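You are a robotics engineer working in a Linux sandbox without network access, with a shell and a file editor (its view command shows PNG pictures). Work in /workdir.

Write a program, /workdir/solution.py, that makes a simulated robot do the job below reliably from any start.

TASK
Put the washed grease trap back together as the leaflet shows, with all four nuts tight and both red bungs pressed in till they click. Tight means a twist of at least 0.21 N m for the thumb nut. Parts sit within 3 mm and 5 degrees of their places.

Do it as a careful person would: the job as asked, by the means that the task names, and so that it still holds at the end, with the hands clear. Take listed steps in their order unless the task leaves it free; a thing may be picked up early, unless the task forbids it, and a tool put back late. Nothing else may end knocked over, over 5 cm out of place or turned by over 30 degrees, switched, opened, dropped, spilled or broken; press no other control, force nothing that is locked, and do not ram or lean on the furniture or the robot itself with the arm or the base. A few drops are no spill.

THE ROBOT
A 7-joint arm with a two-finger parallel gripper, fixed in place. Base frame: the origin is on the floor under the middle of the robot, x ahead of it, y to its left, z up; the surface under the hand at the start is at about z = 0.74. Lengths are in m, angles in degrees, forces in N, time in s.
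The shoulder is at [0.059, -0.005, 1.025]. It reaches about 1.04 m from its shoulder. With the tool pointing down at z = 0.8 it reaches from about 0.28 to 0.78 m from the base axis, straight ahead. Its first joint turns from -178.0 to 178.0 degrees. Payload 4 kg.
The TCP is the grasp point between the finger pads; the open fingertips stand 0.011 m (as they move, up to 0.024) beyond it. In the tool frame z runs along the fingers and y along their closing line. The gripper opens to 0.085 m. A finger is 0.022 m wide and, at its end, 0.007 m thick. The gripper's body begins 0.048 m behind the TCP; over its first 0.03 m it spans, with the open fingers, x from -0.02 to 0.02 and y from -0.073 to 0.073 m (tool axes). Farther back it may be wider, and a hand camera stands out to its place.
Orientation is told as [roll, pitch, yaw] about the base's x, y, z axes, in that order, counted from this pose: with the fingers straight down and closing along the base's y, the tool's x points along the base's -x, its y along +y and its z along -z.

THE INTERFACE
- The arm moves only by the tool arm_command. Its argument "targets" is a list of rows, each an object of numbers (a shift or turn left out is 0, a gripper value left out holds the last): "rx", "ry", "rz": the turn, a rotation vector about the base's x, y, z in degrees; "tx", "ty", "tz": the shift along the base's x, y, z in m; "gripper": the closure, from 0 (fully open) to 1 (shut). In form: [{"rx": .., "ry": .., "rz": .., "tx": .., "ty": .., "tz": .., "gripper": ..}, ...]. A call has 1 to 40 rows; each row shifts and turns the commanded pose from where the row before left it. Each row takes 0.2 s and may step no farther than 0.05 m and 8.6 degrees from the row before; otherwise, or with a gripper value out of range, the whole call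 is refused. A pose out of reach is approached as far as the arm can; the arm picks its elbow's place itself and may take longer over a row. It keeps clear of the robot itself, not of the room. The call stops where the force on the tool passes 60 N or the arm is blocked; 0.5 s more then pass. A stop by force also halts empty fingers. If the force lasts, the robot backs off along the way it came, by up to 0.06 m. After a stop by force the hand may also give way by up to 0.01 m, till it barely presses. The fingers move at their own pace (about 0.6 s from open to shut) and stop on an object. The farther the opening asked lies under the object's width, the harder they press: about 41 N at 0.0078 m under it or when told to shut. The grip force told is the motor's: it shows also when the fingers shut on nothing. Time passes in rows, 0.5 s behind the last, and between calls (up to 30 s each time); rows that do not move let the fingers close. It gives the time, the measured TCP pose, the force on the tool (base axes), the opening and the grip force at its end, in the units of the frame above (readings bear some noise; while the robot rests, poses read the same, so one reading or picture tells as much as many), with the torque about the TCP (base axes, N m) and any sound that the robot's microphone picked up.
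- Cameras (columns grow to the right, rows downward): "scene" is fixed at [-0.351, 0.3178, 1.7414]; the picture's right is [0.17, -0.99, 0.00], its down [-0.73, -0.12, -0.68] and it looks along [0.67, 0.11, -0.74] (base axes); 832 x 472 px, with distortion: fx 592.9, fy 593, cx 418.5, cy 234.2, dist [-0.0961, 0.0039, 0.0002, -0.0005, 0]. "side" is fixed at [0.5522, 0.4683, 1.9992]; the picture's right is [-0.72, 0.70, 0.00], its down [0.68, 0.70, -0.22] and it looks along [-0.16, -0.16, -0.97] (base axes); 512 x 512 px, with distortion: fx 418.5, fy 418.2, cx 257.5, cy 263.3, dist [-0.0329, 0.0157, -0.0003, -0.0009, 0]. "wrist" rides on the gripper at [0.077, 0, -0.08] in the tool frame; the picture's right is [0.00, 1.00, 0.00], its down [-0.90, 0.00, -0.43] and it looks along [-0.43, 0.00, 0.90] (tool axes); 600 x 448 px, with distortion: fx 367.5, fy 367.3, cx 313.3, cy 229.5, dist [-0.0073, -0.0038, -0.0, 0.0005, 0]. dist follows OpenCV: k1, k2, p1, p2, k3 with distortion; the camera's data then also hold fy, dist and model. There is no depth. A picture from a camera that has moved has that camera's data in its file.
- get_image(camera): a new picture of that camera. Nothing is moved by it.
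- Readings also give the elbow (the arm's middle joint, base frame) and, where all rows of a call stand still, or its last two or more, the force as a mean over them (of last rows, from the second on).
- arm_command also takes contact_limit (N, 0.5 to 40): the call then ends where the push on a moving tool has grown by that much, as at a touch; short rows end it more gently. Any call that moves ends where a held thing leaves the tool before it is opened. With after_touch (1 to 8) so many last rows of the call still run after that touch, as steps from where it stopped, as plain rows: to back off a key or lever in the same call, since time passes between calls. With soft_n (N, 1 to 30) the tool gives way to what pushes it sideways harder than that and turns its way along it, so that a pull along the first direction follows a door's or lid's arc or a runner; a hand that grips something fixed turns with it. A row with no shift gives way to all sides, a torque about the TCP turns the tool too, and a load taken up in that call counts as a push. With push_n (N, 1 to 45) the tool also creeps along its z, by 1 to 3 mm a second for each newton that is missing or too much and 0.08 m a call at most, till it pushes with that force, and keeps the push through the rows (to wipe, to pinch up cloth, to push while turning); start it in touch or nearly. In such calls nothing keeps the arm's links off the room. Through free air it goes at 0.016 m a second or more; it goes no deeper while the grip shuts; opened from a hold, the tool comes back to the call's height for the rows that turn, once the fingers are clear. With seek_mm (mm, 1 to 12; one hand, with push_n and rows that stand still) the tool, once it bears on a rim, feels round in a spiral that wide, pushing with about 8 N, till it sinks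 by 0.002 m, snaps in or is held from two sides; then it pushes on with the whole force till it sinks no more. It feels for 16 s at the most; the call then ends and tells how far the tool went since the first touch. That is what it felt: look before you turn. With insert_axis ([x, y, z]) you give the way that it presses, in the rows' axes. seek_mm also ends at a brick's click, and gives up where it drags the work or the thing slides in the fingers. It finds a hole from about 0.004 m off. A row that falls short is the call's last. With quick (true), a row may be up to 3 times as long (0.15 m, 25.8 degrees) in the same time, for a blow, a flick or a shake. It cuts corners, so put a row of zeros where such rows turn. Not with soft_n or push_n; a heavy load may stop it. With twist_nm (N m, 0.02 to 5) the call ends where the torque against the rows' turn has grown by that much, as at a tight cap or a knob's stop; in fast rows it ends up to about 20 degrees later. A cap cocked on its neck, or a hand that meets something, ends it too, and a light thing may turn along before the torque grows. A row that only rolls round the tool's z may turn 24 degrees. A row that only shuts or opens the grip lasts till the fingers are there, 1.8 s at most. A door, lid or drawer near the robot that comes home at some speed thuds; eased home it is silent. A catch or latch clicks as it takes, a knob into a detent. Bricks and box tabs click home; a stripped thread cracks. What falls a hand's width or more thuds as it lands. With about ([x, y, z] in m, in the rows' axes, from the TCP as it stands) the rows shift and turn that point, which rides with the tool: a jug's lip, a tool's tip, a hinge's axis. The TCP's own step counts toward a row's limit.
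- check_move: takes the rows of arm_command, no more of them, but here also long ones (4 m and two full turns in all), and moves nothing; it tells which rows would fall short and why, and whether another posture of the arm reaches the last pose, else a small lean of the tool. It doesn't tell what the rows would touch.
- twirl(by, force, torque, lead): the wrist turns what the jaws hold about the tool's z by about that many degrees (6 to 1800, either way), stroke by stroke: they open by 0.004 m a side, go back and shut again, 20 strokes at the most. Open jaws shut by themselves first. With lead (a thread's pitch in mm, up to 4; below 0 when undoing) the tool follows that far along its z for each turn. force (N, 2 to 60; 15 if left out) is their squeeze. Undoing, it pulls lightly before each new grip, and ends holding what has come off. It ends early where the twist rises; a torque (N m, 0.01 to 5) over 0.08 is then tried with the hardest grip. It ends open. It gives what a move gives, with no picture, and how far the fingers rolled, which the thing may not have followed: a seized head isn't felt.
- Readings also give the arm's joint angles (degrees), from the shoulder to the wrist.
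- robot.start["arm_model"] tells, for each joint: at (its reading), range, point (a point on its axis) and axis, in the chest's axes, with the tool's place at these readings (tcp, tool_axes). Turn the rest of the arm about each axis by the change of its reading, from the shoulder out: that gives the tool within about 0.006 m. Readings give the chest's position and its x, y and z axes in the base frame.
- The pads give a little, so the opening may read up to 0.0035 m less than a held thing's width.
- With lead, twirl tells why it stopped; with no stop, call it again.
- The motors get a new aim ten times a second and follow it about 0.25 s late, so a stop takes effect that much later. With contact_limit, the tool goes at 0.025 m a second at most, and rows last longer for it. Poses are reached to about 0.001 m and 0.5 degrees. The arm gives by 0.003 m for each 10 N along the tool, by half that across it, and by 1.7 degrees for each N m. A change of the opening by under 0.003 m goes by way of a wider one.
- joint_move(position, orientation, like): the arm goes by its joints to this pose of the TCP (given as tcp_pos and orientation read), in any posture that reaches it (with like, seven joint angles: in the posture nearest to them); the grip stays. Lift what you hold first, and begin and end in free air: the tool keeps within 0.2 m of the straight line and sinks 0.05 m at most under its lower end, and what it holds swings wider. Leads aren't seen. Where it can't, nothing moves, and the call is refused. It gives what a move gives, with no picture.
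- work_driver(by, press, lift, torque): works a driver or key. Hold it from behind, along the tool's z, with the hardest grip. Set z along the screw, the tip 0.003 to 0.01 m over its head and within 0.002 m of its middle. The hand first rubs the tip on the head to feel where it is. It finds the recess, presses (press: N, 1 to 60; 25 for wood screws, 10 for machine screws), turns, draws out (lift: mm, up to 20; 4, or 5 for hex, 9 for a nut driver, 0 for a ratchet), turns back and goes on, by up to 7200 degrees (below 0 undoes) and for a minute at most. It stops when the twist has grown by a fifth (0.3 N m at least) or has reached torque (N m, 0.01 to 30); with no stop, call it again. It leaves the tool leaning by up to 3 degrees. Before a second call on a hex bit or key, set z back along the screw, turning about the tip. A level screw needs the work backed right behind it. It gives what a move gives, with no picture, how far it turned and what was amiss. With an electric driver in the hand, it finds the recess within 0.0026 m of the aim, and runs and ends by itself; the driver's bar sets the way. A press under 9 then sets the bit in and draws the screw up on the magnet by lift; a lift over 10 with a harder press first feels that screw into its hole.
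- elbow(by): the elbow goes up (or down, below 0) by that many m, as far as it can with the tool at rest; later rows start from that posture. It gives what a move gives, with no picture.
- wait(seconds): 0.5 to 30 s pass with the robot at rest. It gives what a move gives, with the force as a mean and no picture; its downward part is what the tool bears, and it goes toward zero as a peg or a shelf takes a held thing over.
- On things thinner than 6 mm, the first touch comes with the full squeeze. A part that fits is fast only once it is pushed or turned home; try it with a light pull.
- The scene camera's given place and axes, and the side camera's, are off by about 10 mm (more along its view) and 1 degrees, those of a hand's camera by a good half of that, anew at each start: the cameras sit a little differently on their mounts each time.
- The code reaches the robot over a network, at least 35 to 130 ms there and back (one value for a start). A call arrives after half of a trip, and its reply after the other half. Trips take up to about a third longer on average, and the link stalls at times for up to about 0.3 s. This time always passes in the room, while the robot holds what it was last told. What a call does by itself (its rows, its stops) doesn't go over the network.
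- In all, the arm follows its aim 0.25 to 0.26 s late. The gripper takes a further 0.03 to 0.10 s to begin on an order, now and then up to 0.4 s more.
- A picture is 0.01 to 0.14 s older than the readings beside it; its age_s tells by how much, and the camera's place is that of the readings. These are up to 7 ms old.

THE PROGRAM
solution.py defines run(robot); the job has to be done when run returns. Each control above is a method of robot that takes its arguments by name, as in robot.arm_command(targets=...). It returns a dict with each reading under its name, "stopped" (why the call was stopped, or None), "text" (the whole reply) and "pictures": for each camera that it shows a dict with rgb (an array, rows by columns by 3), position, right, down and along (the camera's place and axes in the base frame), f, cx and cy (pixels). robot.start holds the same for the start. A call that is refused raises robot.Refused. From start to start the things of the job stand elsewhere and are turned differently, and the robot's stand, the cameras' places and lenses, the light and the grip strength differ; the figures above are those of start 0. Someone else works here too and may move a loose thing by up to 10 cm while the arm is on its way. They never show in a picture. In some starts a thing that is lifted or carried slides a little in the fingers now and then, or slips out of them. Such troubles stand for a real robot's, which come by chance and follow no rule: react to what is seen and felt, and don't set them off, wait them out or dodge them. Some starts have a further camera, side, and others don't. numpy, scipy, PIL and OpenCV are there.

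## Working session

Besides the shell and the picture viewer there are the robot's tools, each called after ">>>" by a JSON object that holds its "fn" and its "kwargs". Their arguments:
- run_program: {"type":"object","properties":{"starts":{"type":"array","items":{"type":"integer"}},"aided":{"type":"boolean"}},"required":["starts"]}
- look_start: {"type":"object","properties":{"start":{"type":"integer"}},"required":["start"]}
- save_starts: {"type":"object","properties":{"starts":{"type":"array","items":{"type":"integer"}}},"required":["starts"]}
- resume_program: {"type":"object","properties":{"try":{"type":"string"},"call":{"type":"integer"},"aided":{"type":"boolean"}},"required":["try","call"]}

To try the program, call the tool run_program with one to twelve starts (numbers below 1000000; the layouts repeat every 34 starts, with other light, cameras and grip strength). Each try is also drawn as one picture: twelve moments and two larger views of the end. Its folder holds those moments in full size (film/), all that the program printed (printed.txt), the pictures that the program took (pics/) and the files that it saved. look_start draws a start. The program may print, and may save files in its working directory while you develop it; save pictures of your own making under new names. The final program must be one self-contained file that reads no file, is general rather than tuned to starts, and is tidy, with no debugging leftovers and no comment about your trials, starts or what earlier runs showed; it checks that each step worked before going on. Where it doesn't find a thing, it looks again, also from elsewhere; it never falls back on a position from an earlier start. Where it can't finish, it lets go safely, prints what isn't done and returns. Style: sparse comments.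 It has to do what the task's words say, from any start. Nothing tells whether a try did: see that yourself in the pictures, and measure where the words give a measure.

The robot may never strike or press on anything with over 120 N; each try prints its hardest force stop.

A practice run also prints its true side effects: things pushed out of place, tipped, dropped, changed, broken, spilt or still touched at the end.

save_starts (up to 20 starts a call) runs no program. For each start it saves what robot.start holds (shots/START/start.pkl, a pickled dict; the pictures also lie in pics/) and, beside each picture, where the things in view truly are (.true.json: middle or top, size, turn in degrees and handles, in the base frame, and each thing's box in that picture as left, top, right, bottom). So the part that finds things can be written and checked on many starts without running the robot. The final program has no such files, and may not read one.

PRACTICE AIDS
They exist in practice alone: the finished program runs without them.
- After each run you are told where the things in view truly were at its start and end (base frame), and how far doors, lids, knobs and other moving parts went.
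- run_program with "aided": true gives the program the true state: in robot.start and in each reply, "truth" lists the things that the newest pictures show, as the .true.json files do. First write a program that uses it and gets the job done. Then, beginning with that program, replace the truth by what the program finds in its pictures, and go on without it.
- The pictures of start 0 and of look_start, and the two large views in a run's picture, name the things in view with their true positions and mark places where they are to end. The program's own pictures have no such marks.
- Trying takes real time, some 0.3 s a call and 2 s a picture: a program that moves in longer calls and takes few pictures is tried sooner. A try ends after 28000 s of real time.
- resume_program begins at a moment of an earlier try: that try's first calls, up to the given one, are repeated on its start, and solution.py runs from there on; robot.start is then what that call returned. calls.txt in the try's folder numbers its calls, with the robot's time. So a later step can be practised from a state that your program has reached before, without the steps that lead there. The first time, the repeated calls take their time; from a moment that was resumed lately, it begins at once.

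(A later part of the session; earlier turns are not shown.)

```bash
cd /workdir; cat src/f_hand.py
```

```text
# ---------------------------------------------------------------- ways to hold the parts

TILTS = (0, -8, 8, -16, 16, -24, 24, -32, 32, -40, 40, -48, -56)
SPARES = (18 * MM, 7 * MM)
LET_GO = 5 * MM
SQUEEZE = 9 * MM
HOME = 2.5 * MM


def leaning(tilt):
    return abs(tilt) * (0.2 if tilt > 0 else 0.12)


class Hold:
    """Where the pads meet a part (mm): its width there, the band of heights that bears and the fingertips' heights."""

    def __init__(self, width, band, tips, yaw=0, slides=(0,), rolls=(0,)):
        self.width, self.band, self.tips = width * MM, np.array(band) * MM, np.array(tips) * MM
        self.yaw, self.slides, self.rolls = yaw, np.array(slides) * MM, rolls

    def grasp(self, tilt, tip, slide=0.0, roll=0.0):
        """The tool's pose in the part's frame, with the bearing patch of the pads on the part's axis."""
        axes = tool_axes(0, tilt, roll)
        pad = apply(axes, grid(np.linspace(-11, 11, 12) * MM, [0], tip_length(self.width) - np.arange(37) * MM))
        lift = tip - pad[:, 2].min()
        patch = pad[(pad[:, 2] + lift >= self.band[0]) & (pad[:, 2] + lift <= self.band[1])].mean(0)
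        return turn(Z * self.yaw) @ shift((slide - patch[0], -patch[1], lift)) @ axes

    def weakness(self, grasp):
        """The cost of bearing on only a short length of a round part, allowing for a miss of 2 mm."""
        x, _, z = apply(inverse(grasp), grid((-2 * MM, 2 * MM), [0], np.arange(*self.band, 0.25 * MM))).T
        bite = 0.25 * ((np.abs(x) < 11 * MM) & (z < tip_length(self.width))).reshape(2, -1).sum(1).min()
        return 5 * max(0.0, 7 - bite) if bite >= 3 else np.inf


PLATE_SLIDES, SMALL_SLIDES = (0, -20, 20, -40, 40), (0, -3, 3, -6, 6)
HOLDS = {
    STANDPIPE: Hold(31.7, (30, 66), (40, 48)),
    CARTRIDGE: Hold(25, (72, 88), (66,)),
    BELL: Hold(15.6, (44, 66), (46.5,)),
    ORANGE: Hold(4, (0, 102), (74, 82), 90, PLATE_SLIDES),
    BLUE: Hold(4, (0, 102), (82, 88), 90),
    BLACK: Hold(4, (78, 102), (82, 88), 90, PLATE_SLIDES),
    BASKET: Hold(5.8, (94, 100), (80,), 90, rolls=(0, -15, 15, -30, 30)),
    LID: Hold(9.4, (34, 43), (20,), rolls=(0, -15, 15, -30, 30)),
    COLLAR: Hold(17.5, (0, 9), (1.3,), slides=SMALL_SLIDES),
    NUT: Hold(27.5, (4, 15), (1.8, 5, 9), slides=SMALL_SLIDES),
    BUNG: Hold(31.3, (9, 21), (8.5, 11, 15), slides=SMALL_SLIDES),
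}
SQUAT = (COLLAR, NUT, BUNG)


@functools.lru_cache(None)
def grasps_for(shape, angle):
    """Grasps with which a part can be set down tipped by an angle, each with its cost, the plainest first."""
    hold = HOLDS[shape]
    if angle:
        axis, tip = shift(Z * hold.band.mean()) @ turn(-Y * angle), tip_length(hold.width)
        grasps = [(leaning(tilt) + 0.6 * abs(x) + 0.3 * (12 - depth), axis @ tool_axes(0, tilt) @ shift((x * MM, 0, depth * MM - tip)))
                  for tilt, x, depth in grid(TILTS, (0, -4, 4, -8, 8), (1, 3, 5, 8, 12))]
        room = clearance([grasp for _, grasp in grasps], hand_balls(hold.width + 4 * MM), [Thing(shape, np.eye(4))])
        grasps = itertools.compress(grasps, room > 0)
    else:
        grasps = [(leaning(tilt) + 0.2 * abs(roll) + (0.6 * abs(slide) + tip - hold.tips[0]) / MM, hold.grasp(tilt, tip, slide, roll))
                  for tilt, tip, slide, roll in grid(TILTS, hold.tips, hold.slides, hold.rolls)]
    grasps = [(cost + (0 if shape.period else hold.weakness(grasp)), grasp) for cost, grasp in grasps]
    return sorted((pair for pair in grasps if np.isfinite(pair[0])), key=first)


def spins(shape):
    return np.array([turn(Z * yaw) for yaw in range(0, 360, shape.period or 10)])


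def crowding(room):
    return np.where(room > 0, 30 * ramp(room, 8 * MM, 0) ** 2 + 3 * ramp(room, 0.02, 0), np.inf)


class Seat:
    """Where a part belongs (mm, in its base's frame) and at which heights above that it may catch on the way down."""

    def __init__(self, shape, base, x, y, z, gates, mark=None, angle=0):
        self.shape, self.base, self.mark, self.angle = shape, base, mark, angle
        self.local, self.gates = shift(np.array([x, y, z]) * MM), np.array(gates) * MM

    @property
    def pose(self):
        return self.base.pose @ self.local

    @property
    def targets(self):
        if not self.angle:
            return self.pose @ spins(self.shape)
        return np.array([self.pose @ turn(Z * yaw) @ resting(self.shape, self.angle) for yaw in (70, 90, 110, 250, 270, 290)])

    @property
    def hover(self):
        return self.gates[0] + 12 * MM

    @property
    def perches(self):
        return [apply(self.pose, Z * height) for height in (0, *self.gates)]

    def miss(self, thing):
        return thing.place - self.pose[:3, 3]


Plan = collections.namedtuple("Plan", "cost thing seat grasp opening drag", defaults=(np.inf, *[None] * 5))


def nudges_for(seat):
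    """Small shifts to try, nearest first, where a part catches on its way in."""
    if seat.shape in (ORANGE, BLUE, BLACK):
        steps = [(x, y, yaw) for size in (1, 2) for x, y, yaw in
                 size * np.array([(0, 1.8, 0), (0, -1.8, 0), (2, 0, 0), (-2, 0, 0), (0, 0, 1.5), (0, 0, -1.5)])]
    else:
        size = 1.2 if seat.mark or seat.shape is LID else 2
        steps = [*circle(6) * size, *circle(12) * 2 * size]
        if seat.shape is LID:
            steps[6:6] = [(*step[:2], yaw) for step in (0 * X, *circle(4) * size) for yaw in (-0.5, 0.5)]
    return seat.pose @ [stand(x * MM, y * MM, 0, yaw) for x, y, yaw in [0 * X, *steps]] @ inverse(seat.pose)


# ---------------------------------------------------------------- picking and placing

class Hand:
    def __init__(self, scene):
        self.scene, self.arm = scene, scene.arm
        self.shape = self.grip = self.trace = self.origin = self.dropped = None

    def costs(self, poses, heights, balls, things, lenience=MM, lift=raised):
        """How awkward it is to come down to each tool pose; infinite where it cannot be done."""
        top = lift(poses, max(heights))
        cost = self.arm.strain(poses, 5 * lenience) + self.arm.strain(top, 0.045) / 2
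        cost += np.maximum(norm(self.arm.wrist(top)) - FARTHEST, 0) / lenience
        fine = np.isfinite(cost)
        if fine.any():
            path = np.concatenate([lift(poses[fine], height) for height in heights])
            cost[fine] += crowding(clearance(path, balls, things, 0.02).reshape(len(heights), -1).min(0))
        return cost

    def placing_costs(self, seat, grasp):
        poses = seat.targets @ grasp
        balls = hand_balls(HOLDS[seat.shape].width + 2 * LET_GO * (seat.shape is NUT))
        heights = np.linspace(0, seat.hover, int(seat.hover / 0.03) + 2)
        cost = self.costs(poses, heights, balls, self.scene.things(), 2.5 * MM if seat.shape.period else MM)
        if seat.shape is NUT and seat.mark:
            room = np.array([turning_room(cost, index) for index in range(len(cost))])
            cost = np.where(room >= 50, 1500 / (np.minimum(room, 240) + 1), np.inf)
        return poses, cost

    def plan_move(self, thing, seat, toll, best):
        """The best grasp both to take a thing and to seat it, if with the toll that beats the best plan so far."""
        hold, others = HOLDS[thing.shape], self.scene.things(thing)
        for oddness, grasp in grasps_for(thing.shape, seat.angle):
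            grasps, placing = spins(thing.shape) @ grasp, None
            axes = (thing.pose @ grasps)[:, 2]
            grasps = grasps[(axes[:, 2] < -0.45) & (np.abs(axes[:, 1]) < (0.6 if thing.shape.period else 0.1))]
            for extra, spare in zip((0, 4), SPARES):
                if toll + oddness + extra >= best.cost or not len(grasps):
                    break
                if placing is None:
                    placing = self.placing_costs(seat, grasp)[1].min()
                base = toll + oddness + extra + placing
                if base < best.cost:
                    balls = np.vstack([hand_balls(hold.width + spare), hand_balls(hold.width)])
                    cost = base + self.costs(thing.pose @ grasps, (0, 0.012, 0.035, 0.06), balls, others, MM, drawn_back)
                    if cost.min() < best.cost:
                        best = Plan(cost.min(), thing, seat, grasps[cost.argmin()], hold.width + spare)
        return best

    def plan_detour(self, thing, toll, best):
        """A move to a free spot, on which a fallen part is also turned toward upright."""
        for angle in (0, 30, -30, 90, -90, 180):
            if abs(angle) < slant(thing.pose) + 20 and (abs(angle) != 30 or thing.shape is COLLAR):
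                for spot in self.free_spots(thing):
                    seat = Seat(thing.shape, spot, 0, 0, 0, [20], angle=angle)
                    best = self.plan_move(thing, seat, toll + 10 + 0.7 * abs(angle), best)
        return best

    def plan_drag(self, thing, seat, toll, best):
        """A slide of a small part into the open, under the shut fingers, after which it can be taken."""
        others = self.scene.things(thing)
        steps, table = circle(16) * 0.022, inverse(self.scene.bench.pose)
        paths = thing.middle + steps[:, None] * np.linspace(0, 1, 6)[:, None]
        low, high = (np.min([other.distance(paths + Z * rise, thing.bottom + 2 * MM + rise) for other in others], axis=0)
                     for rise in (0, 0.05))
        radius = thing.shape.solids[:, 3].max()
        free = (low.min(1) > np.minimum(low[:, 0] - MM, radius)) & (apply(table, paths[:, -1])[:, 0] > radius + 5 * MM)
        room = np.minimum(low[:, -1], 0.035) + 0.5 * np.minimum(high[:, -1], 0.08)
        for step in steps[free][np.argsort(-room[free])][:4:3]:
            moved, bound = Thing(thing.shape, shift(step) @ thing.pose), Plan(best.cost)
            after = self.plan_detour(moved, toll + 12, self.plan_move(moved, seat, 12, bound))
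            if after.thing or np.isinf(best.cost):
                pose = self.fingertip_pose(np.r_[thing.middle[:2], thing.spans()[1].max()] + step / 8, others, step)
                if pose is not None:
                    best = Plan(min(after.cost, 500), thing, grasp=pose, drag=step)
        return best

    def plan(self, parts, seat, drags=0):
        """The next move toward getting one of the parts onto the seat."""
        best, toll = Plan(), np.inf
        for oddness, grasp in grasps_for(seat.shape, 0):
            if oddness < toll:
                toll = min(toll, oddness + self.placing_costs(seat, grasp)[1].min())
        for thing in parts:
            best = self.plan_move(thing, seat, 0, best)
        for thing in parts:
            if best.cost > toll + 10 and not thing.shape.period:
                best = self.plan_detour(thing, toll, best)
            if best.cost > toll + 12 + 10 * drags and thing.shape in SQUAT:
                best = self.plan_drag(thing, seat, toll, best)
        if not best.thing:
            raise Failed("the hand cannot get at it")
        return best

    def fingertip_pose(self, point, others, step=0 * X):
        """The tool's pose with the shut fingers' end on a point, from where they can also move by a step."""
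        options = []
        for tilt in TILTS:
            end = X * 0.01 * np.sign(tilt) + Z * tip_length(0)
            poses = shift(point) @ spins(BUNG) @ tool_axes(0, tilt) @ shift(-end)
            cost = sum(self.costs(shift(way) @ poses, (3 * MM, 0.03), hand_balls(0), others) for way in (0 * X, step))
            options.append((cost.min() + 2 * leaning(tilt), poses[cost.argmin()]))
        cost, pose = min(options, key=first)
        return pose if np.isfinite(cost) else None

    def drag(self, pose, step):
        arm = self.arm
        self.scene.travel(raised(pose, 0.03), 0.0)
        if not arm.settle(raised(pose, 4 * MM)) and arm.feel(raised(pose, -5 * MM), 2.5):
            arm.follow([], rest=3, push_n=4)
            arm.follow([shift(step) @ arm.aim], step=3 * MM, push_n=4)
        self.back_off(0.06)

    def pick(self, thing, grasp, opening):
        """Takes a thing; false if it turns out not to be where it was."""
        arm, scene, width = self.arm, self.scene, HOLDS[thing.shape].width
        scene.travel(drawn_back(thing.pose @ grasp, 0.06), opening)
        views = []
        for height in (0.03, 0, 0):
            views.append(scene.look())
            seen = scene.refine(thing, views)
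            if not seen or norm(seen.middle - thing.middle) > 5 * MM:
                return self.back_off(0.07)
            thing.pose = seen.pose
            if height and thing.shape in SQUAT:
                scene.track_trays(views, (14, 8, 4))
                if clearance([thing.pose @ grasp], hand_balls(opening), scene.trays())[0] < 0:
                    return self.back_off(0.07)
            goal = drawn_back(thing.pose @ grasp, height)
            if norm(goal[:3, 3] - arm.pose[:3, 3]) > 0.7 * MM and arm.feel(goal, 4, 2):
                if arm.pose[2, 3] > goal[2, 3] + 1.5 * MM:
                    return self.back_off(0.07)
        arm.set_gap(max(0.0, width - SQUEEZE))
        if abs(arm.gap - width) > 2.5 * MM:
            arm.set_gap(opening)
            return self.back_off(0.07)
        scene.loose.remove(thing)
        self.shape = thing.shape
        self.carry(self.squeezed(thing, inverse(grasp)))
        self.origin, self.trace = self.held(), traced(self.held(), scene.look())
        log("grip", arm.gap / MM, arm.reading["grip_force"], len(self.trace.edges), self.held())  #DBG
        if arm.feel(raised(arm.aim, 0.012), 9, 0) or (thing.shape in SQUAT and arm.bears(2.2)):
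            arm.follow([self.tool_for(self.origin.pose)])
            raise Stuck("it is stuck")
        arm.follow([raised(arm.aim, 0.04)], step=0.015)
        return True

    def carry(self, grip):
        arm, balls, self.grip = self.arm, self.shape.balls, grip
        arm.load, arm.foot = np.c_[apply(grip, balls[:, :3]), balls[:, 3]], grip[:3, 3]
        arm.least_gap = (HOLDS[self.shape].width + arm.asked_gap) / 2

    def squeezed(self, thing, planned):
        """The part's pose in the hand, once the pads have centred and squared it."""
        pinch = Z * HOLDS[thing.shape].band[1]
        drift = apply(inverse(self.arm.pose) @ thing.pose, pinch) - apply(planned, pinch)
        rock = turn_between(planned, inverse(self.arm.pose) @ thing.pose)
        return shift(drift * (1, 0, 1)) @ swing(apply(planned, pinch), rock * Y) @ planned

    def back_off(self, height):
        self.arm.follow([(raised if self.shape else drawn_back)(self.arm.aim, height)], step=0.02, rest=2)
        return False

    def held(self):
        return Thing(self.shape, self.arm.pose @ self.grip)

    def tool_for(self, target, height=0.0):
        return raised(target, height) @ inverse(self.grip)

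    def height_over(self, target):
        return self.held().place[2] - target[2, 3]

    def rises(self, target):
        """How high each point of the held part is over its place."""
        return apply(self.held().pose - target, self.shape.balls[:, :3])[:, 2]

    def check_grip(self, *guesses):
        """Follows the part if it has slid between the pads or swung on its handle; returns the view."""
        view, held, hangs = self.scene.look(), self.held(), self.shape in (BASKET, LID)
        pinch, across = apply(view.tool, Z * (0.006 if hangs else 0.014)), view.tool[:3, 1]
        along = unit(np.cross(across, Z))
        up = np.cross(along, across)
        moves = freedom(pinch, (0.4, 0.3, 2), (1.2 if hangs else 0.3, 1, 0.3), np.c_[along, across, up])

        def tried(pose, size=1.0):
            return fit(Thing(self.trace, pose), [view], moves * size, (), (5, 3))

        best, score = _, still = tried(held.pose, np.array([0.3, 1, 0.06, 0.25 if hangs else 1, 0.1, 1]))
        slides = grid((0, 2, -2, 4, 6, 8, 11, 14, 17, 20), (0, -4, 4, -9, 9), (0, -4, 4, -8, 8) if hangs else [0])
        slid = [shift(-up * drop * MM) @ swing(pinch, across * rock + along * roll) @ held.pose
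                for drop, rock, roll in slides]
        for seen, worth in map(tried, slid + [pose for pose in guesses if norm(pose[:3, 3] - held.place) < 0.024]):
            worth -= 3 * norm(seen.place - held.place)
            if worth > max(score + 0.01, still + 0.13, 0.3):
                best, score = seen, worth
        log("in hand", (best.place - held.place) / MM, slant(best.pose), still, score, held)  #DBG
        if score > still:
            self.carry(inverse(view.tool) @ best.pose)
            log("SLID", self.held())  #DBG
        return view

    def bring(self, seat):
        """Carries the held part over its seat; returns the pose that it is to end in."""
        scene = self.scene
        for _ in range(3):
            poses, cost = self.placing_costs(seat, inverse(self.grip))
            if not np.isfinite(cost.min()):
                raise Failed("it cannot be put in place the way it is held")
            cost += [norm(turn_between(self.arm.aim, pose)) / 200 for pose in poses]
            over = raised(poses[cost.argmin()], seat.hover)
            scene.travel(self.aside(over) if seat.mark else over)
            view = self.check_grip()
            if seat.base is not scene.tank or self.shape is LID or scene.track_tank([view], [self.held()]):
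                break
            log("TANK LOST")  #DBG
            scene.find_tank_again()
        if seat.mark:
            self.aim_at_mark(seat, view)
        return seat.targets[cost.argmin()]

    def aside(self, pose):
        """A pose near by from which the camera sees past the held part to what is under it."""
        back, balls = unit(pose[:3, 0] * (-1, -1, 0)), np.vstack([hand_balls(self.arm.gap), self.arm.load])
        poses = [self.arm.drawn_in(shift((back * away + Z * rise) * MM) @ pose)
                 for rise, away in itertools.product((12, 25, 40), (35, 27, 19))]
        return poses[clearance(poses, balls, self.scene.things(), 5 * MM).argmax()]

    def aim_at_mark(self, seat, view):
        mark = Thing(seat.mark, seat.pose @ shift(-Z * (seat.mark.height if seat.mark is COLLAR else seat.local[2, 3])))
        seen, score = fit(mark, [view], freedom(mark.place, (0.8, 0.8, 0)), [self.held()], (7, 4, 3))
        log("mark", (seen.place - mark.place) / MM, score)  #DBG
        if score > 0.4:
            seat.local = inverse(seat.base.pose) @ shift(seen.place - mark.place) @ seat.pose

    def lower(self, target, seat, near):
        """Lets the part down until it bears, feeling about where it catches; returns the target as it was found."""
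        arm = self.arm
        for gate, floor in zip(seat.gates, [*(seat.gates[1:] + 7 * MM), -3 * MM]):
            if self.height_over(target) > gate + 3 * MM:
                arm.settle(self.tool_for(target, gate + 3 * MM))
            trials = iter(nudges_for(seat) @ target)
            for limit in (4, 8, 8, 8, 9):
                if not arm.feel(self.tool_for(target, floor), limit):
                    break
                if self.height_over(target) > near:
                    across = arm.pose[:3, 1]
                    self.check_grip(*(swing(target[:3, 3], across * rock) @ target for rock in range(-9, 10, 3)))
                if self.height_over(target) <= near:
                    return target
                log("caught at", self.height_over(target) / MM, self.rises(target).max() / MM, arm.force, self.held())  #DBG
                if not seat.mark and self.rises(target).max() > gate - 8 * MM:
                    target = self.peck(target, trials)
                elif self.height_over(target) > gate - 5 * MM and limit > 4:
                    target = self.seek(target)
        return target

    def seek(self, target):
        arm = self.arm
        arm.follow([], rest=3, push_n=8, seek_mm=4, insert_axis=[0, 0, -1])
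        arm.aim = raised(arm.aim, -2 * MM * (not arm.reading["stopped"]))
        arm.follow([raised(arm.aim, 2 * MM)])
        arm.relax()
        log("seek", (self.held().place - target[:3, 3]) / MM, arm.force, self.held())  #DBG
        arm.aim = arm.pose
        return shift((self.held().place - target[:3, 3]) * (1, 1, 0)) @ target

    def peck(self, target, trials):
        """Tries other targets until the part sinks; the lid stays cocked, so that its low end keeps its studs."""
        arm, rock = self.arm, turn_between(target, self.held().pose) * (1, 1, 0)
        cocked = swing(target[:3, 3], rock * (self.shape is LID))
        rises = self.rises(cocked @ target)
        height, lift = rises.max(), np.ptp(rises) + 3 * MM
        for trial in trials:
            arm.follow([raised(arm.aim, lift), self.tool_for(cocked @ trial, height + 3 * MM)], rest=2)
            arm.settle(self.tool_for(cocked @ trial, height + 2 * MM))
            arm.feel(self.tool_for(cocked @ trial, height - 4 * MM), 5)
            if self.height_over(target) < height - 2.5 * MM:
                log("pecked in", (trial[:3, 3] - target[:3, 3]) / MM, turn_between(target, trial))  #DBG
                return trial
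            lift = 3 * MM
        raise Failed("it does not go in")

    def release(self):
        self.dropped, self.shape = self.held(), None
        self.arm.unload()
        self.arm.set_gap(HOLDS[self.dropped.shape].width + LET_GO)
        return self.dropped

    def set_down(self, seat):
        self.arm.feel(self.tool_for(self.bring(seat), -0.01), 3)
        return self.release()

    def put_back(self):
        """Returns the held part to where it was taken from, or at least onto whatever is under it."""
        target = self.origin.pose
        try:
            if norm(self.held().place - self.origin.place) > 0.02:
                self.back_off(max(0.0, min(0.13, TABLE + 0.15 - self.held().bottom)))
                self.scene.travel(self.tool_for(target, 0.05))
                self.check_grip()
            self.lower(target, Seat(self.shape, self.origin, 0, 0, 0, [14]), 6 * MM)
        except Slipped:
            pass
        except Failed:
            self.arm.least_gap = -1.0
            self.arm.feel(raised(self.arm.aim, TABLE - self.held().bottom), 3)

    def free_spots(self, thing):
        """Clear spots on the table or the small tray where a part can be stood, each facing away from the robot."""
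        scene, others = self.scene, self.scene.things(thing)
        cells = apply(scene.bench.pose, grid(np.arange(0.08, 0.5, 0.02), np.arange(-0.5, 0.51, 0.02), [0.01]))
        low = np.min([other.distance(cells, TABLE + 6 * MM) for other in others], axis=0) - max(0.016, thing.shape.extent / 2)
        high = np.min([other.distance(cells + Z * 0.06, TABLE + 0.03) for other in others], axis=0)
        away = cells - self.arm.shoulder
        cost = np.abs(norm(away[:, :2]) - 0.48) - 2 * np.minimum(high, 0.14) - 4 * np.minimum(low, 0.03)
        for tray in scene.trays():
            if tray.shape is not TRAYS[-1]:
                low[tray.distance(cells - Z * 8 * MM) < 0] = 0
        spots = []
        for index in np.argsort(cost):
            if low[index] > 0.01 and len(spots) < 2 and all(norm(cells[index] - spot.place) > 0.1 for spot in spots):
                spots.append(Thing(BENCH, stand(*cells[index, :2], scene.floor_under(cells[index]), heading(away[index]))))
        return spots


def turning_room(cost, index):
    """Degrees that the hand can turn clockwise from one of evenly spaced yaws."""
    clear = np.roll(cost, -index - 1)[::-1] < 25
    return (np.argmin(np.r_[clear, False]) - 1) * 360 / len(cost)
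```

```bash
cd /workdir; cat src/g_job.py src/z_debug.py
```

```text
# ---------------------------------------------------------------- the thumb nuts

PITCH = 1.25 * MM
TIGHT = 0.21
FREE_RUN = 1800


class NutDriver:
    """Runs one nut down its stud in strokes about the stud's axis, leaning where the arm is short."""

    def __init__(self, hand, seat):
        self.hand, self.arm, self.seat = hand, hand.arm, seat
        self.place = self.stance = None

    def turned(self, angle, sink=0.0, step=8.2):
        count = int(abs(angle) / step) + 1
        return [raised(swing(self.place, -Z * angle * t) @ self.arm.aim, -sink * t) for t in np.arange(1, count + 1) / count]

    def room(self):
        poses = np.array([swing(self.place, -Z * angle) @ self.arm.aim for angle in range(10, 271, 10)])
        clear = np.isfinite(self.arm.strain(poses)) & (clearance(poses, hand_balls(0.036), self.hand.scene.things()) > MM)
        return 10 * int(np.argmin(np.r_[clear, False]))

    def start(self, target):
        """Turns the held nut onto the stud until it withstands a light pull."""
        arm, hand = self.arm, self.hand
        for nudge in nudges_for(self.seat)[:7]:
            trial = nudge @ target
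            if self.place is not None:
                hand.back_off(0.012)
                hand.check_grip()
                hand.scene.travel(hand.tool_for(trial, 0.02))
            arm.settle(hand.tool_for(trial, 10 * MM))
            if not arm.feel(hand.tool_for(trial, 2 * MM), 3):
                raise Failed("it missed the stud")
            self.place = hand.held().place
            angle = min(self.room(), 150)
            log("nut touch", (self.place - trial[:3, 3]) / MM, angle, hand.held())  #DBG
            arm.follow([raised(arm.aim, -1.7 * MM)], rest=1)
            arm.follow(self.turned(angle, PITCH * angle / 360), rest=1, twist_nm=0.25)
            self.place, height = hand.held().place, arm.pose[2, 3]
            arm.follow([raised(arm.aim, height + 2.5 * MM - arm.aim[2, 3])], rest=2)
            log("pull", arm.force, (arm.pose[2, 3] - height) / MM, hand.held())  #DBG
            if arm.pose[2, 3] < height + MM:
                arm.follow([raised(arm.aim, -2.5 * MM)])
                return
        raise Failed("it does not take the thread")

    def centre(self):
        nut, scene = Thing(NUT, shift(self.place)), self.hand.scene
        seen, score = fit(nut, [scene.look()], freedom(self.place, (2, 2, 0)), (), (8, 4, 3))
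        log("centre", (seen.place - self.place) / MM, score, seen)  #DBG
        if score > 0.45:
            self.place = seen.place

    def best_stance(self):
        """The grasp, about the nut's foot, from which the longest stroke can be made."""
        options = []
        for tilt in TILTS:
            poses, cost = self.hand.placing_costs(self.seat, HOLDS[NUT].grasp(tilt, MM))
            options.append((cost.min() + 0.15 * abs(tilt), shift(-self.seat.pose[:3, 3]) @ poses[cost.argmin()]))
        return min(options, key=first)[1]

    def stroke(self, angle, squeeze, twist, step=8.2):
        """Grips, turns, opens and goes back; returns whether the twist was reached, and the angle turned."""
        arm, width = self.arm, HOLDS[NUT].width
        arm.set_gap(width - squeeze)
        if abs(arm.gap - width) > 2 * MM:
            raise Failed("it came off the stud")
        begin, left = arm.aim, max(0.0, self.place[2] - self.seat.pose[2, 3])
        stop = arm.follow(self.turned(angle, min(left, PITCH * angle / 360), step), twist_nm=twist)
        if stop:
            angle = (10 - turn_between(begin, arm.pose)[2]) % 360 - 10
        log("stroke", twist, angle, bool(stop), arm.force, arm.gap / MM, left / MM, Thing(NUT, shift(self.place)))  #DBG
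        self.place = self.place - Z * min(left, PITCH * angle / 360)
        astray = norm(arm.force[:2]) > 4
        arm.set_gap(0.038)
        arm.follow([*self.turned(-angle)[:-1], shift(self.place) @ self.stance], rest=2)
        if astray:
            self.centre()
            arm.settle(shift(self.place) @ self.stance)
        return "torque" in (stop or ""), angle

    def run_down(self, place):
        """Spins the nut down with a light grip, then pulls it tight; true once it has withstood the twist twice."""
        self.place, self.stance = place, self.best_stance()
        self.hand.back_off(0.025)
        self.hand.scene.travel(raised(shift(self.place) @ self.stance, 0.025), 0.038)
        self.centre()
        self.arm.settle(shift(self.place) @ self.stance)
        length, total, resisted = max(30, self.room() // 30 * 30), 0, False
        while total < 1.7 * FREE_RUN:
            firm = resisted or total + length / 2 > FREE_RUN
            resisted, angle = self.stroke(length, SQUEEZE if firm else 3.5 * MM, 0.18 if firm else 0.14)
            total += max(angle, 30)
            if firm and resisted:
                for twist in TIGHT + np.array([0.09, 0.05, 0.025, 0.01]):
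                    if all(self.stroke(min(length, 60), SQUEEZE, float(twist), 6.1)[0] for _ in range(2)):
                        log("NOTE tight", twist, total)  #DBG
                        return True
        return False


# ---------------------------------------------------------------- the job

PATIENCE = 4000


def leaflet_steps(tank):
    over_rim = RIM - 7
    steps = [Seat(STANDPIPE, tank, SOCKETS["standpipe"], 0, 7, [over_rim, 18]),
             Seat(CARTRIDGE, tank, SOCKETS["cartridge"], 0, 7, [over_rim, 18]),
             Seat(BELL, tank, SOCKETS["standpipe"], 0, 39, [RIM - 39, 34])]
    steps += [Seat(shape, tank, SLOTS[shape.colour], 0, 7, [over_rim, 93]) for shape in (ORANGE, BLUE, BLACK)]
    steps += [Seat(BASKET, tank, -89.5, 0, 7, [over_rim]), Seat(LID, tank, 0, 0, RIM, [20])]
    steps += [Seat(COLLAR, tank, x, y, RIM + 3, [17], STUD) for x, y in STUDS]
    steps += [Seat(NUT, tank, x, y, RIM + 12, [8], COLLAR) for x, y in STUDS[[0, 3, 1, 2]]]
    return steps + [Seat(BUNG, tank, x, 0, RIM + 1.4, [7], PORT) for x in PORTS]


class Job:
    def __init__(self, robot):
        self.arm = Arm(robot)
        self.scene = Scene(self.arm)
        self.hand = Hand(self.scene)
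        self.steps = []

    def fetch(self, seat):
        """Gets a part for the seat into the hand, first moving it into the open or upright where that is needed."""
        scene, hand, drags = self.scene, self.hand, 0
        for _ in range(10):
            if self.arm.reading["t"] > PATIENCE:
                raise Failed("it is taking too long")
            if not any(thing.shape is seat.shape for thing in scene.loose):
                scene.take_stock([seat.shape], [], FLAT)
            parts = [thing for thing in scene.loose if thing.shape is seat.shape]
            if not parts:
                raise Failed("it is nowhere to be seen")
            plan = hand.plan(parts, seat, drags)
            thing = plan.thing
            describe(plan, seat)  #DBG
            if plan.drag is not None:
                hand.drag(plan.grasp, plan.drag)
                drags += 1
            elif hand.pick(thing, plan.grasp, plan.opening):
                if plan.seat is seat:
                    return
                thing, hand.dropped = hand.set_down(plan.seat), None
                hand.back_off(0.06)
            scene.find_again(thing)
        raise Failed("it could not be picked up")

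    def clicked(self):
        return "snap" in self.arm.heard or "click" in self.arm.heard

    def press_bung(self, seat):
        """Presses on the bung's head with the shut fingers until it clicks."""
        arm, hand = self.arm, self.hand
        pose = hand.fingertip_pose(apply(seat.pose, Z * BUNG.height), self.scene.things())
        for force in (25, 40):
            if pose is not None and not self.clicked():
                hand.back_off(0.04)
                self.scene.travel(raised(pose, 0.025), 0.0)
                arm.settle(raised(pose, 0.01))
                arm.feel(raised(pose, -0.016), force)
                log("pressed", arm.heard, (arm.pose[:3, 3] - pose[:3, 3]) / MM)  #DBG
        return self.clicked()

    def insert(self, seat):
        """Puts the held part onto its seat."""
        hand = self.hand
        target = hand.bring(seat)
        self.arm.heard = ""
        if seat.shape is NUT:
            NutDriver(hand, seat).start(target)
            return
        near = 6 * MM if seat.shape is BUNG else HOME
        target = hand.lower(target, seat, near)
        log("seated", hand.height_over(target) / MM, self.arm.force, hand.held())  #DBG
        if hand.height_over(target) > near and hand.rises(target).max() > seat.gates[-1] - 4 * MM:
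            raise Failed("it does not go in")

    def fit_part(self, seat):
        """Fetches a part, seats it, lets it go and makes it fast; true if it was felt to be home."""
        fast = False
        try:
            self.fetch(seat)
            self.insert(seat)
        except Stuck:
            if norm(seat.miss(self.hand.origin)[:2]) > 5 * MM:
                raise
            fast = True
        part = self.hand.release()
        if seat.shape is NUT:
            return NutDriver(self.hand, seat).run_down(part.place)
        if seat.shape is BUNG:
            return self.press_bung(seat) or fast
        return abs(seat.miss(part)[2]) < HOME

    def attempt(self, seat):
        """One go at fitting a part; returns what went wrong, or None."""
        scene, hand = self.scene, self.hand
        hand.dropped = None
        try:
            felt, fault = self.fit_part(seat), "it is not home"
        except Failed as failure:
            log("NOTE fault", str(failure), hand.shape and hand.held())  #DBG
            felt, fault = False, str(failure)
            if hand.shape and not isinstance(failure, Slipped):
                hand.put_back()
            if hand.shape:
                hand.release()
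        if not hand.dropped:
            return fault
        hand.back_off(max(0.07, min(seat.hover, 0.97 - self.arm.pose[2, 3])))
        if norm(seat.miss(hand.dropped)[:2]) < 0.02:
            views = [scene.look()]
            if seat.shape is not LID:
                scene.track_tank(views, [Thing(seat.shape, seat.pose)])
            thing = Thing(seat.shape, seat.pose)
            if (felt or seat.shape not in (NUT, BUNG)) and scene.confirm(thing, views, 1 if felt else 2):
                scene.mounted.append(thing)
                return None
            log("NOT CONFIRMED")  #DBG
        scene.find_again(hand.dropped, seat.perches)
        for thing in scene.loose:
            if felt and thing.shape is seat.shape and norm(seat.miss(thing)) < 3 * MM and slant(thing.pose) < 4:
                scene.loose.remove(thing)
                scene.mounted.append(thing)
                return None
        return fault

    def mount(self, seat):
        log("=====", seat.shape.name)  #DBG
        for _ in range(6):
            fault = self.attempt(seat)
            if not fault:
                return
        raise Failed(f"{seat.shape.name}: {fault}")

    def assemble(self):
        self.scene.survey()
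        self.steps = leaflet_steps(self.scene.tank)
        while self.steps:
            snapshot(self)  #DBG
            self.mount(self.steps[0])
            self.steps.pop(0)

    def withdraw(self):
        arm = self.arm
        with contextlib.suppress(Failed):
            self.scene.travel(arm.drawn_in(raised(arm.aim, max(0.0, TABLE + 0.3 - arm.aim[2, 3]))))


def run(robot):
    job = Job(robot)
    try:
        job.assemble()
        print("The grease trap is back together.")
    except Failed as failure:
        left = [seat.shape.name for seat in job.steps] or ["all parts"]
        print(f"Not done ({failure}). Still to fit: {', '.join(left)}.")
    job.withdraw()
# ================= debug layer
import pickle, time, traceback, base64
class D: robot=None; job=None; calls=0; views=[]; truth=[]; t=0; snaps=[]; pic=None; f=None; hist=[]
RESUME=None
def _true(th):
    c=[t for t in D.truth if th.shape.name.split()[0] in t['name'].split()]
    if not c: return '<?>'
    t=min(c,key=lambda t:norm(th.middle-t['centre']));e=(th.middle-t['centre'])*1000
    return '<err %.1f %.1f %.1f t%d>'%(*e,t['tilt']) if norm(e)<60 else '<far>'
def _fmt(a):
    if isinstance(a,Thing): return _true(a)
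    if isinstance(a,(float,np.floating)): return '%.3g'%a if abs(a)>=.1 else '%.3f'%a
    if isinstance(a,(list,tuple,np.ndarray)): return '['+' '.join(_fmt(x) for x in a)+']'
    return str(a)
def log(*a): print('%d v%d %.0fs'%(D.calls,len(D.views)-1,D.t),*map(_fmt,a))
def describe(p,seat):
    t=p.thing
    if p.drag is not None: return log('NOTE chosen DRAG',p.cost,p.drag/MM,t.middle,slant(t.pose))
    w=t.pose@p.grasp
    log(('' if p.seat is seat else 'NOTE via %d '%p.seat.angle)+'chosen',p.cost,'tilt',int(round(np.degrees(np.arcsin(-w[2,0])))),p.grasp[:3,3]/MM,p.opening/MM,t.middle,slant(t.pose))
def trace(arm,rows,limits):
    r=arm.reading;heard=''.join(l for l in r['text'].splitlines() if 'heard' in l)
    D.f.write('%d %.1f n%d %s p%s miss%s %s F%s T%s g%.1f/%.0f j%s %s %s\n'%(D.calls,r['t'],len(rows),limits or '',r['tcp_pos'],np.round((arm.pose[:3,3]-arm.aim[:3,3])*1000,1),np.round(turn_between(arm.aim,arm.pose),1),arm.force,r['torque'],arm.gap*1000,r['grip_force'],np.round(r['joint angles']).astype(int),heard,r['stopped'] or ''))
    s=r['stopped'] or ''.join(l for l in r['text'].splitlines() if 'out of reach' in l)[44:]
    if heard or (s and 'changed by as much' not in s and 'torque grew' not in s): log('!!',heard,s[:150],arm.force,arm.gap*1000)
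def _dump(L): return [(t.shape.name,TRAYS.index(t.shape) if t.shape in TRAYS else 0,t.pose) for t in L if t]
def _load(L):
    S={s.name:s for s in (*PARTS,TANK,LEAFLET,BENCH)}
    return [Thing(TRAYS[i] if n=='tray' else S[n],p) for n,i,p in L]
def keep(arm,view):
    h=D.job.hand
    D.views.append(dict({k:v for k,v in D.pic.items() if k!='rgb'},call=D.calls,tool=view.tool,gap=view.gap,things=_dump(D.job.scene.things()),truth=D.truth,held=h.shape and (h.shape.name,h.grip)))
def snapshot(job):
    s=job.scene
    D.snaps.append(dict(call=D.calls,tank=s.tank.pose,fixtures=_dump(s.fixtures),loose=_dump(s.loose),mounted=_dump(s.mounted),left=len(job.steps),offset=job.arm.camera.offset,white=job.arm.camera.white,aim=job.arm.aim,asked=job.arm.asked_gap,model=D.robot.start['arm_model']))
class Spy:
    def __init__(s,r): s.r=r;s.start=dict(r.start);s.Refused=r.Refused
    def __getattr__(s,n):
        def f(**k):
            r=getattr(s.r,n)(**k);D.calls+=1;D.t=r.get('t',D.t)
            if r.get('truth'): D.truth=r['truth'];D.hist.append((D.calls,D.t,r.get('tcp_pos'),r.get('orientation'),r.get('finger_gap'),r['truth']))
            if n=='get_image': D.pic=r['pictures'][k['camera']]
            return r
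        return f
_init=Job.__init__
def _spy_init(self,robot): D.job=self;_init(self,robot)
Job.__init__=_spy_init
_run=run
def run(robot):
    D.robot=Spy(robot);D.f=open('trace.txt','w');t0=time.time()
    try:
        if RESUME:
            r=D.robot.wait(seconds=.5);st=D.st=min(pickle.loads(base64.b64decode(RESUME)),key=lambda s:norm(s['aim'][:3,3]-r['tcp_pos']));D.calls=st['call']+1;D.robot.start=dict(r,arm_model=st['model'])
            def survey(s):
                a=s.arm;a.camera.offset,a.camera.white,a.aim,a.asked_gap=st['offset'],st['white'],st['aim'],st['asked']
                s.tank=Thing(TANK,st['tank']);s.fixtures,s.loose,s.mounted=(_load(st[k]) for k in ('fixtures','loose','mounted'));s.bench=s.fixtures[0];s.look()
            Scene.survey=survey;steps=leaflet_steps
            globals()['leaflet_steps']=lambda tank:steps(tank)[-st['left']:][:st.get('count',99)]
        _run(D.robot)
    except Exception: log('EXC',traceback.format_exc())
    D.f.close();c=D.job.arm.camera
    pickle.dump(dict(views=D.views,snaps=D.snaps,offset=c.offset,white=c.white,hist=D.hist),open('log.pkl','wb'))
    print('.'*2600);log('END left',len(D.job.steps or []),'real',time.time()-t0,'cpu',time.process_time())
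```

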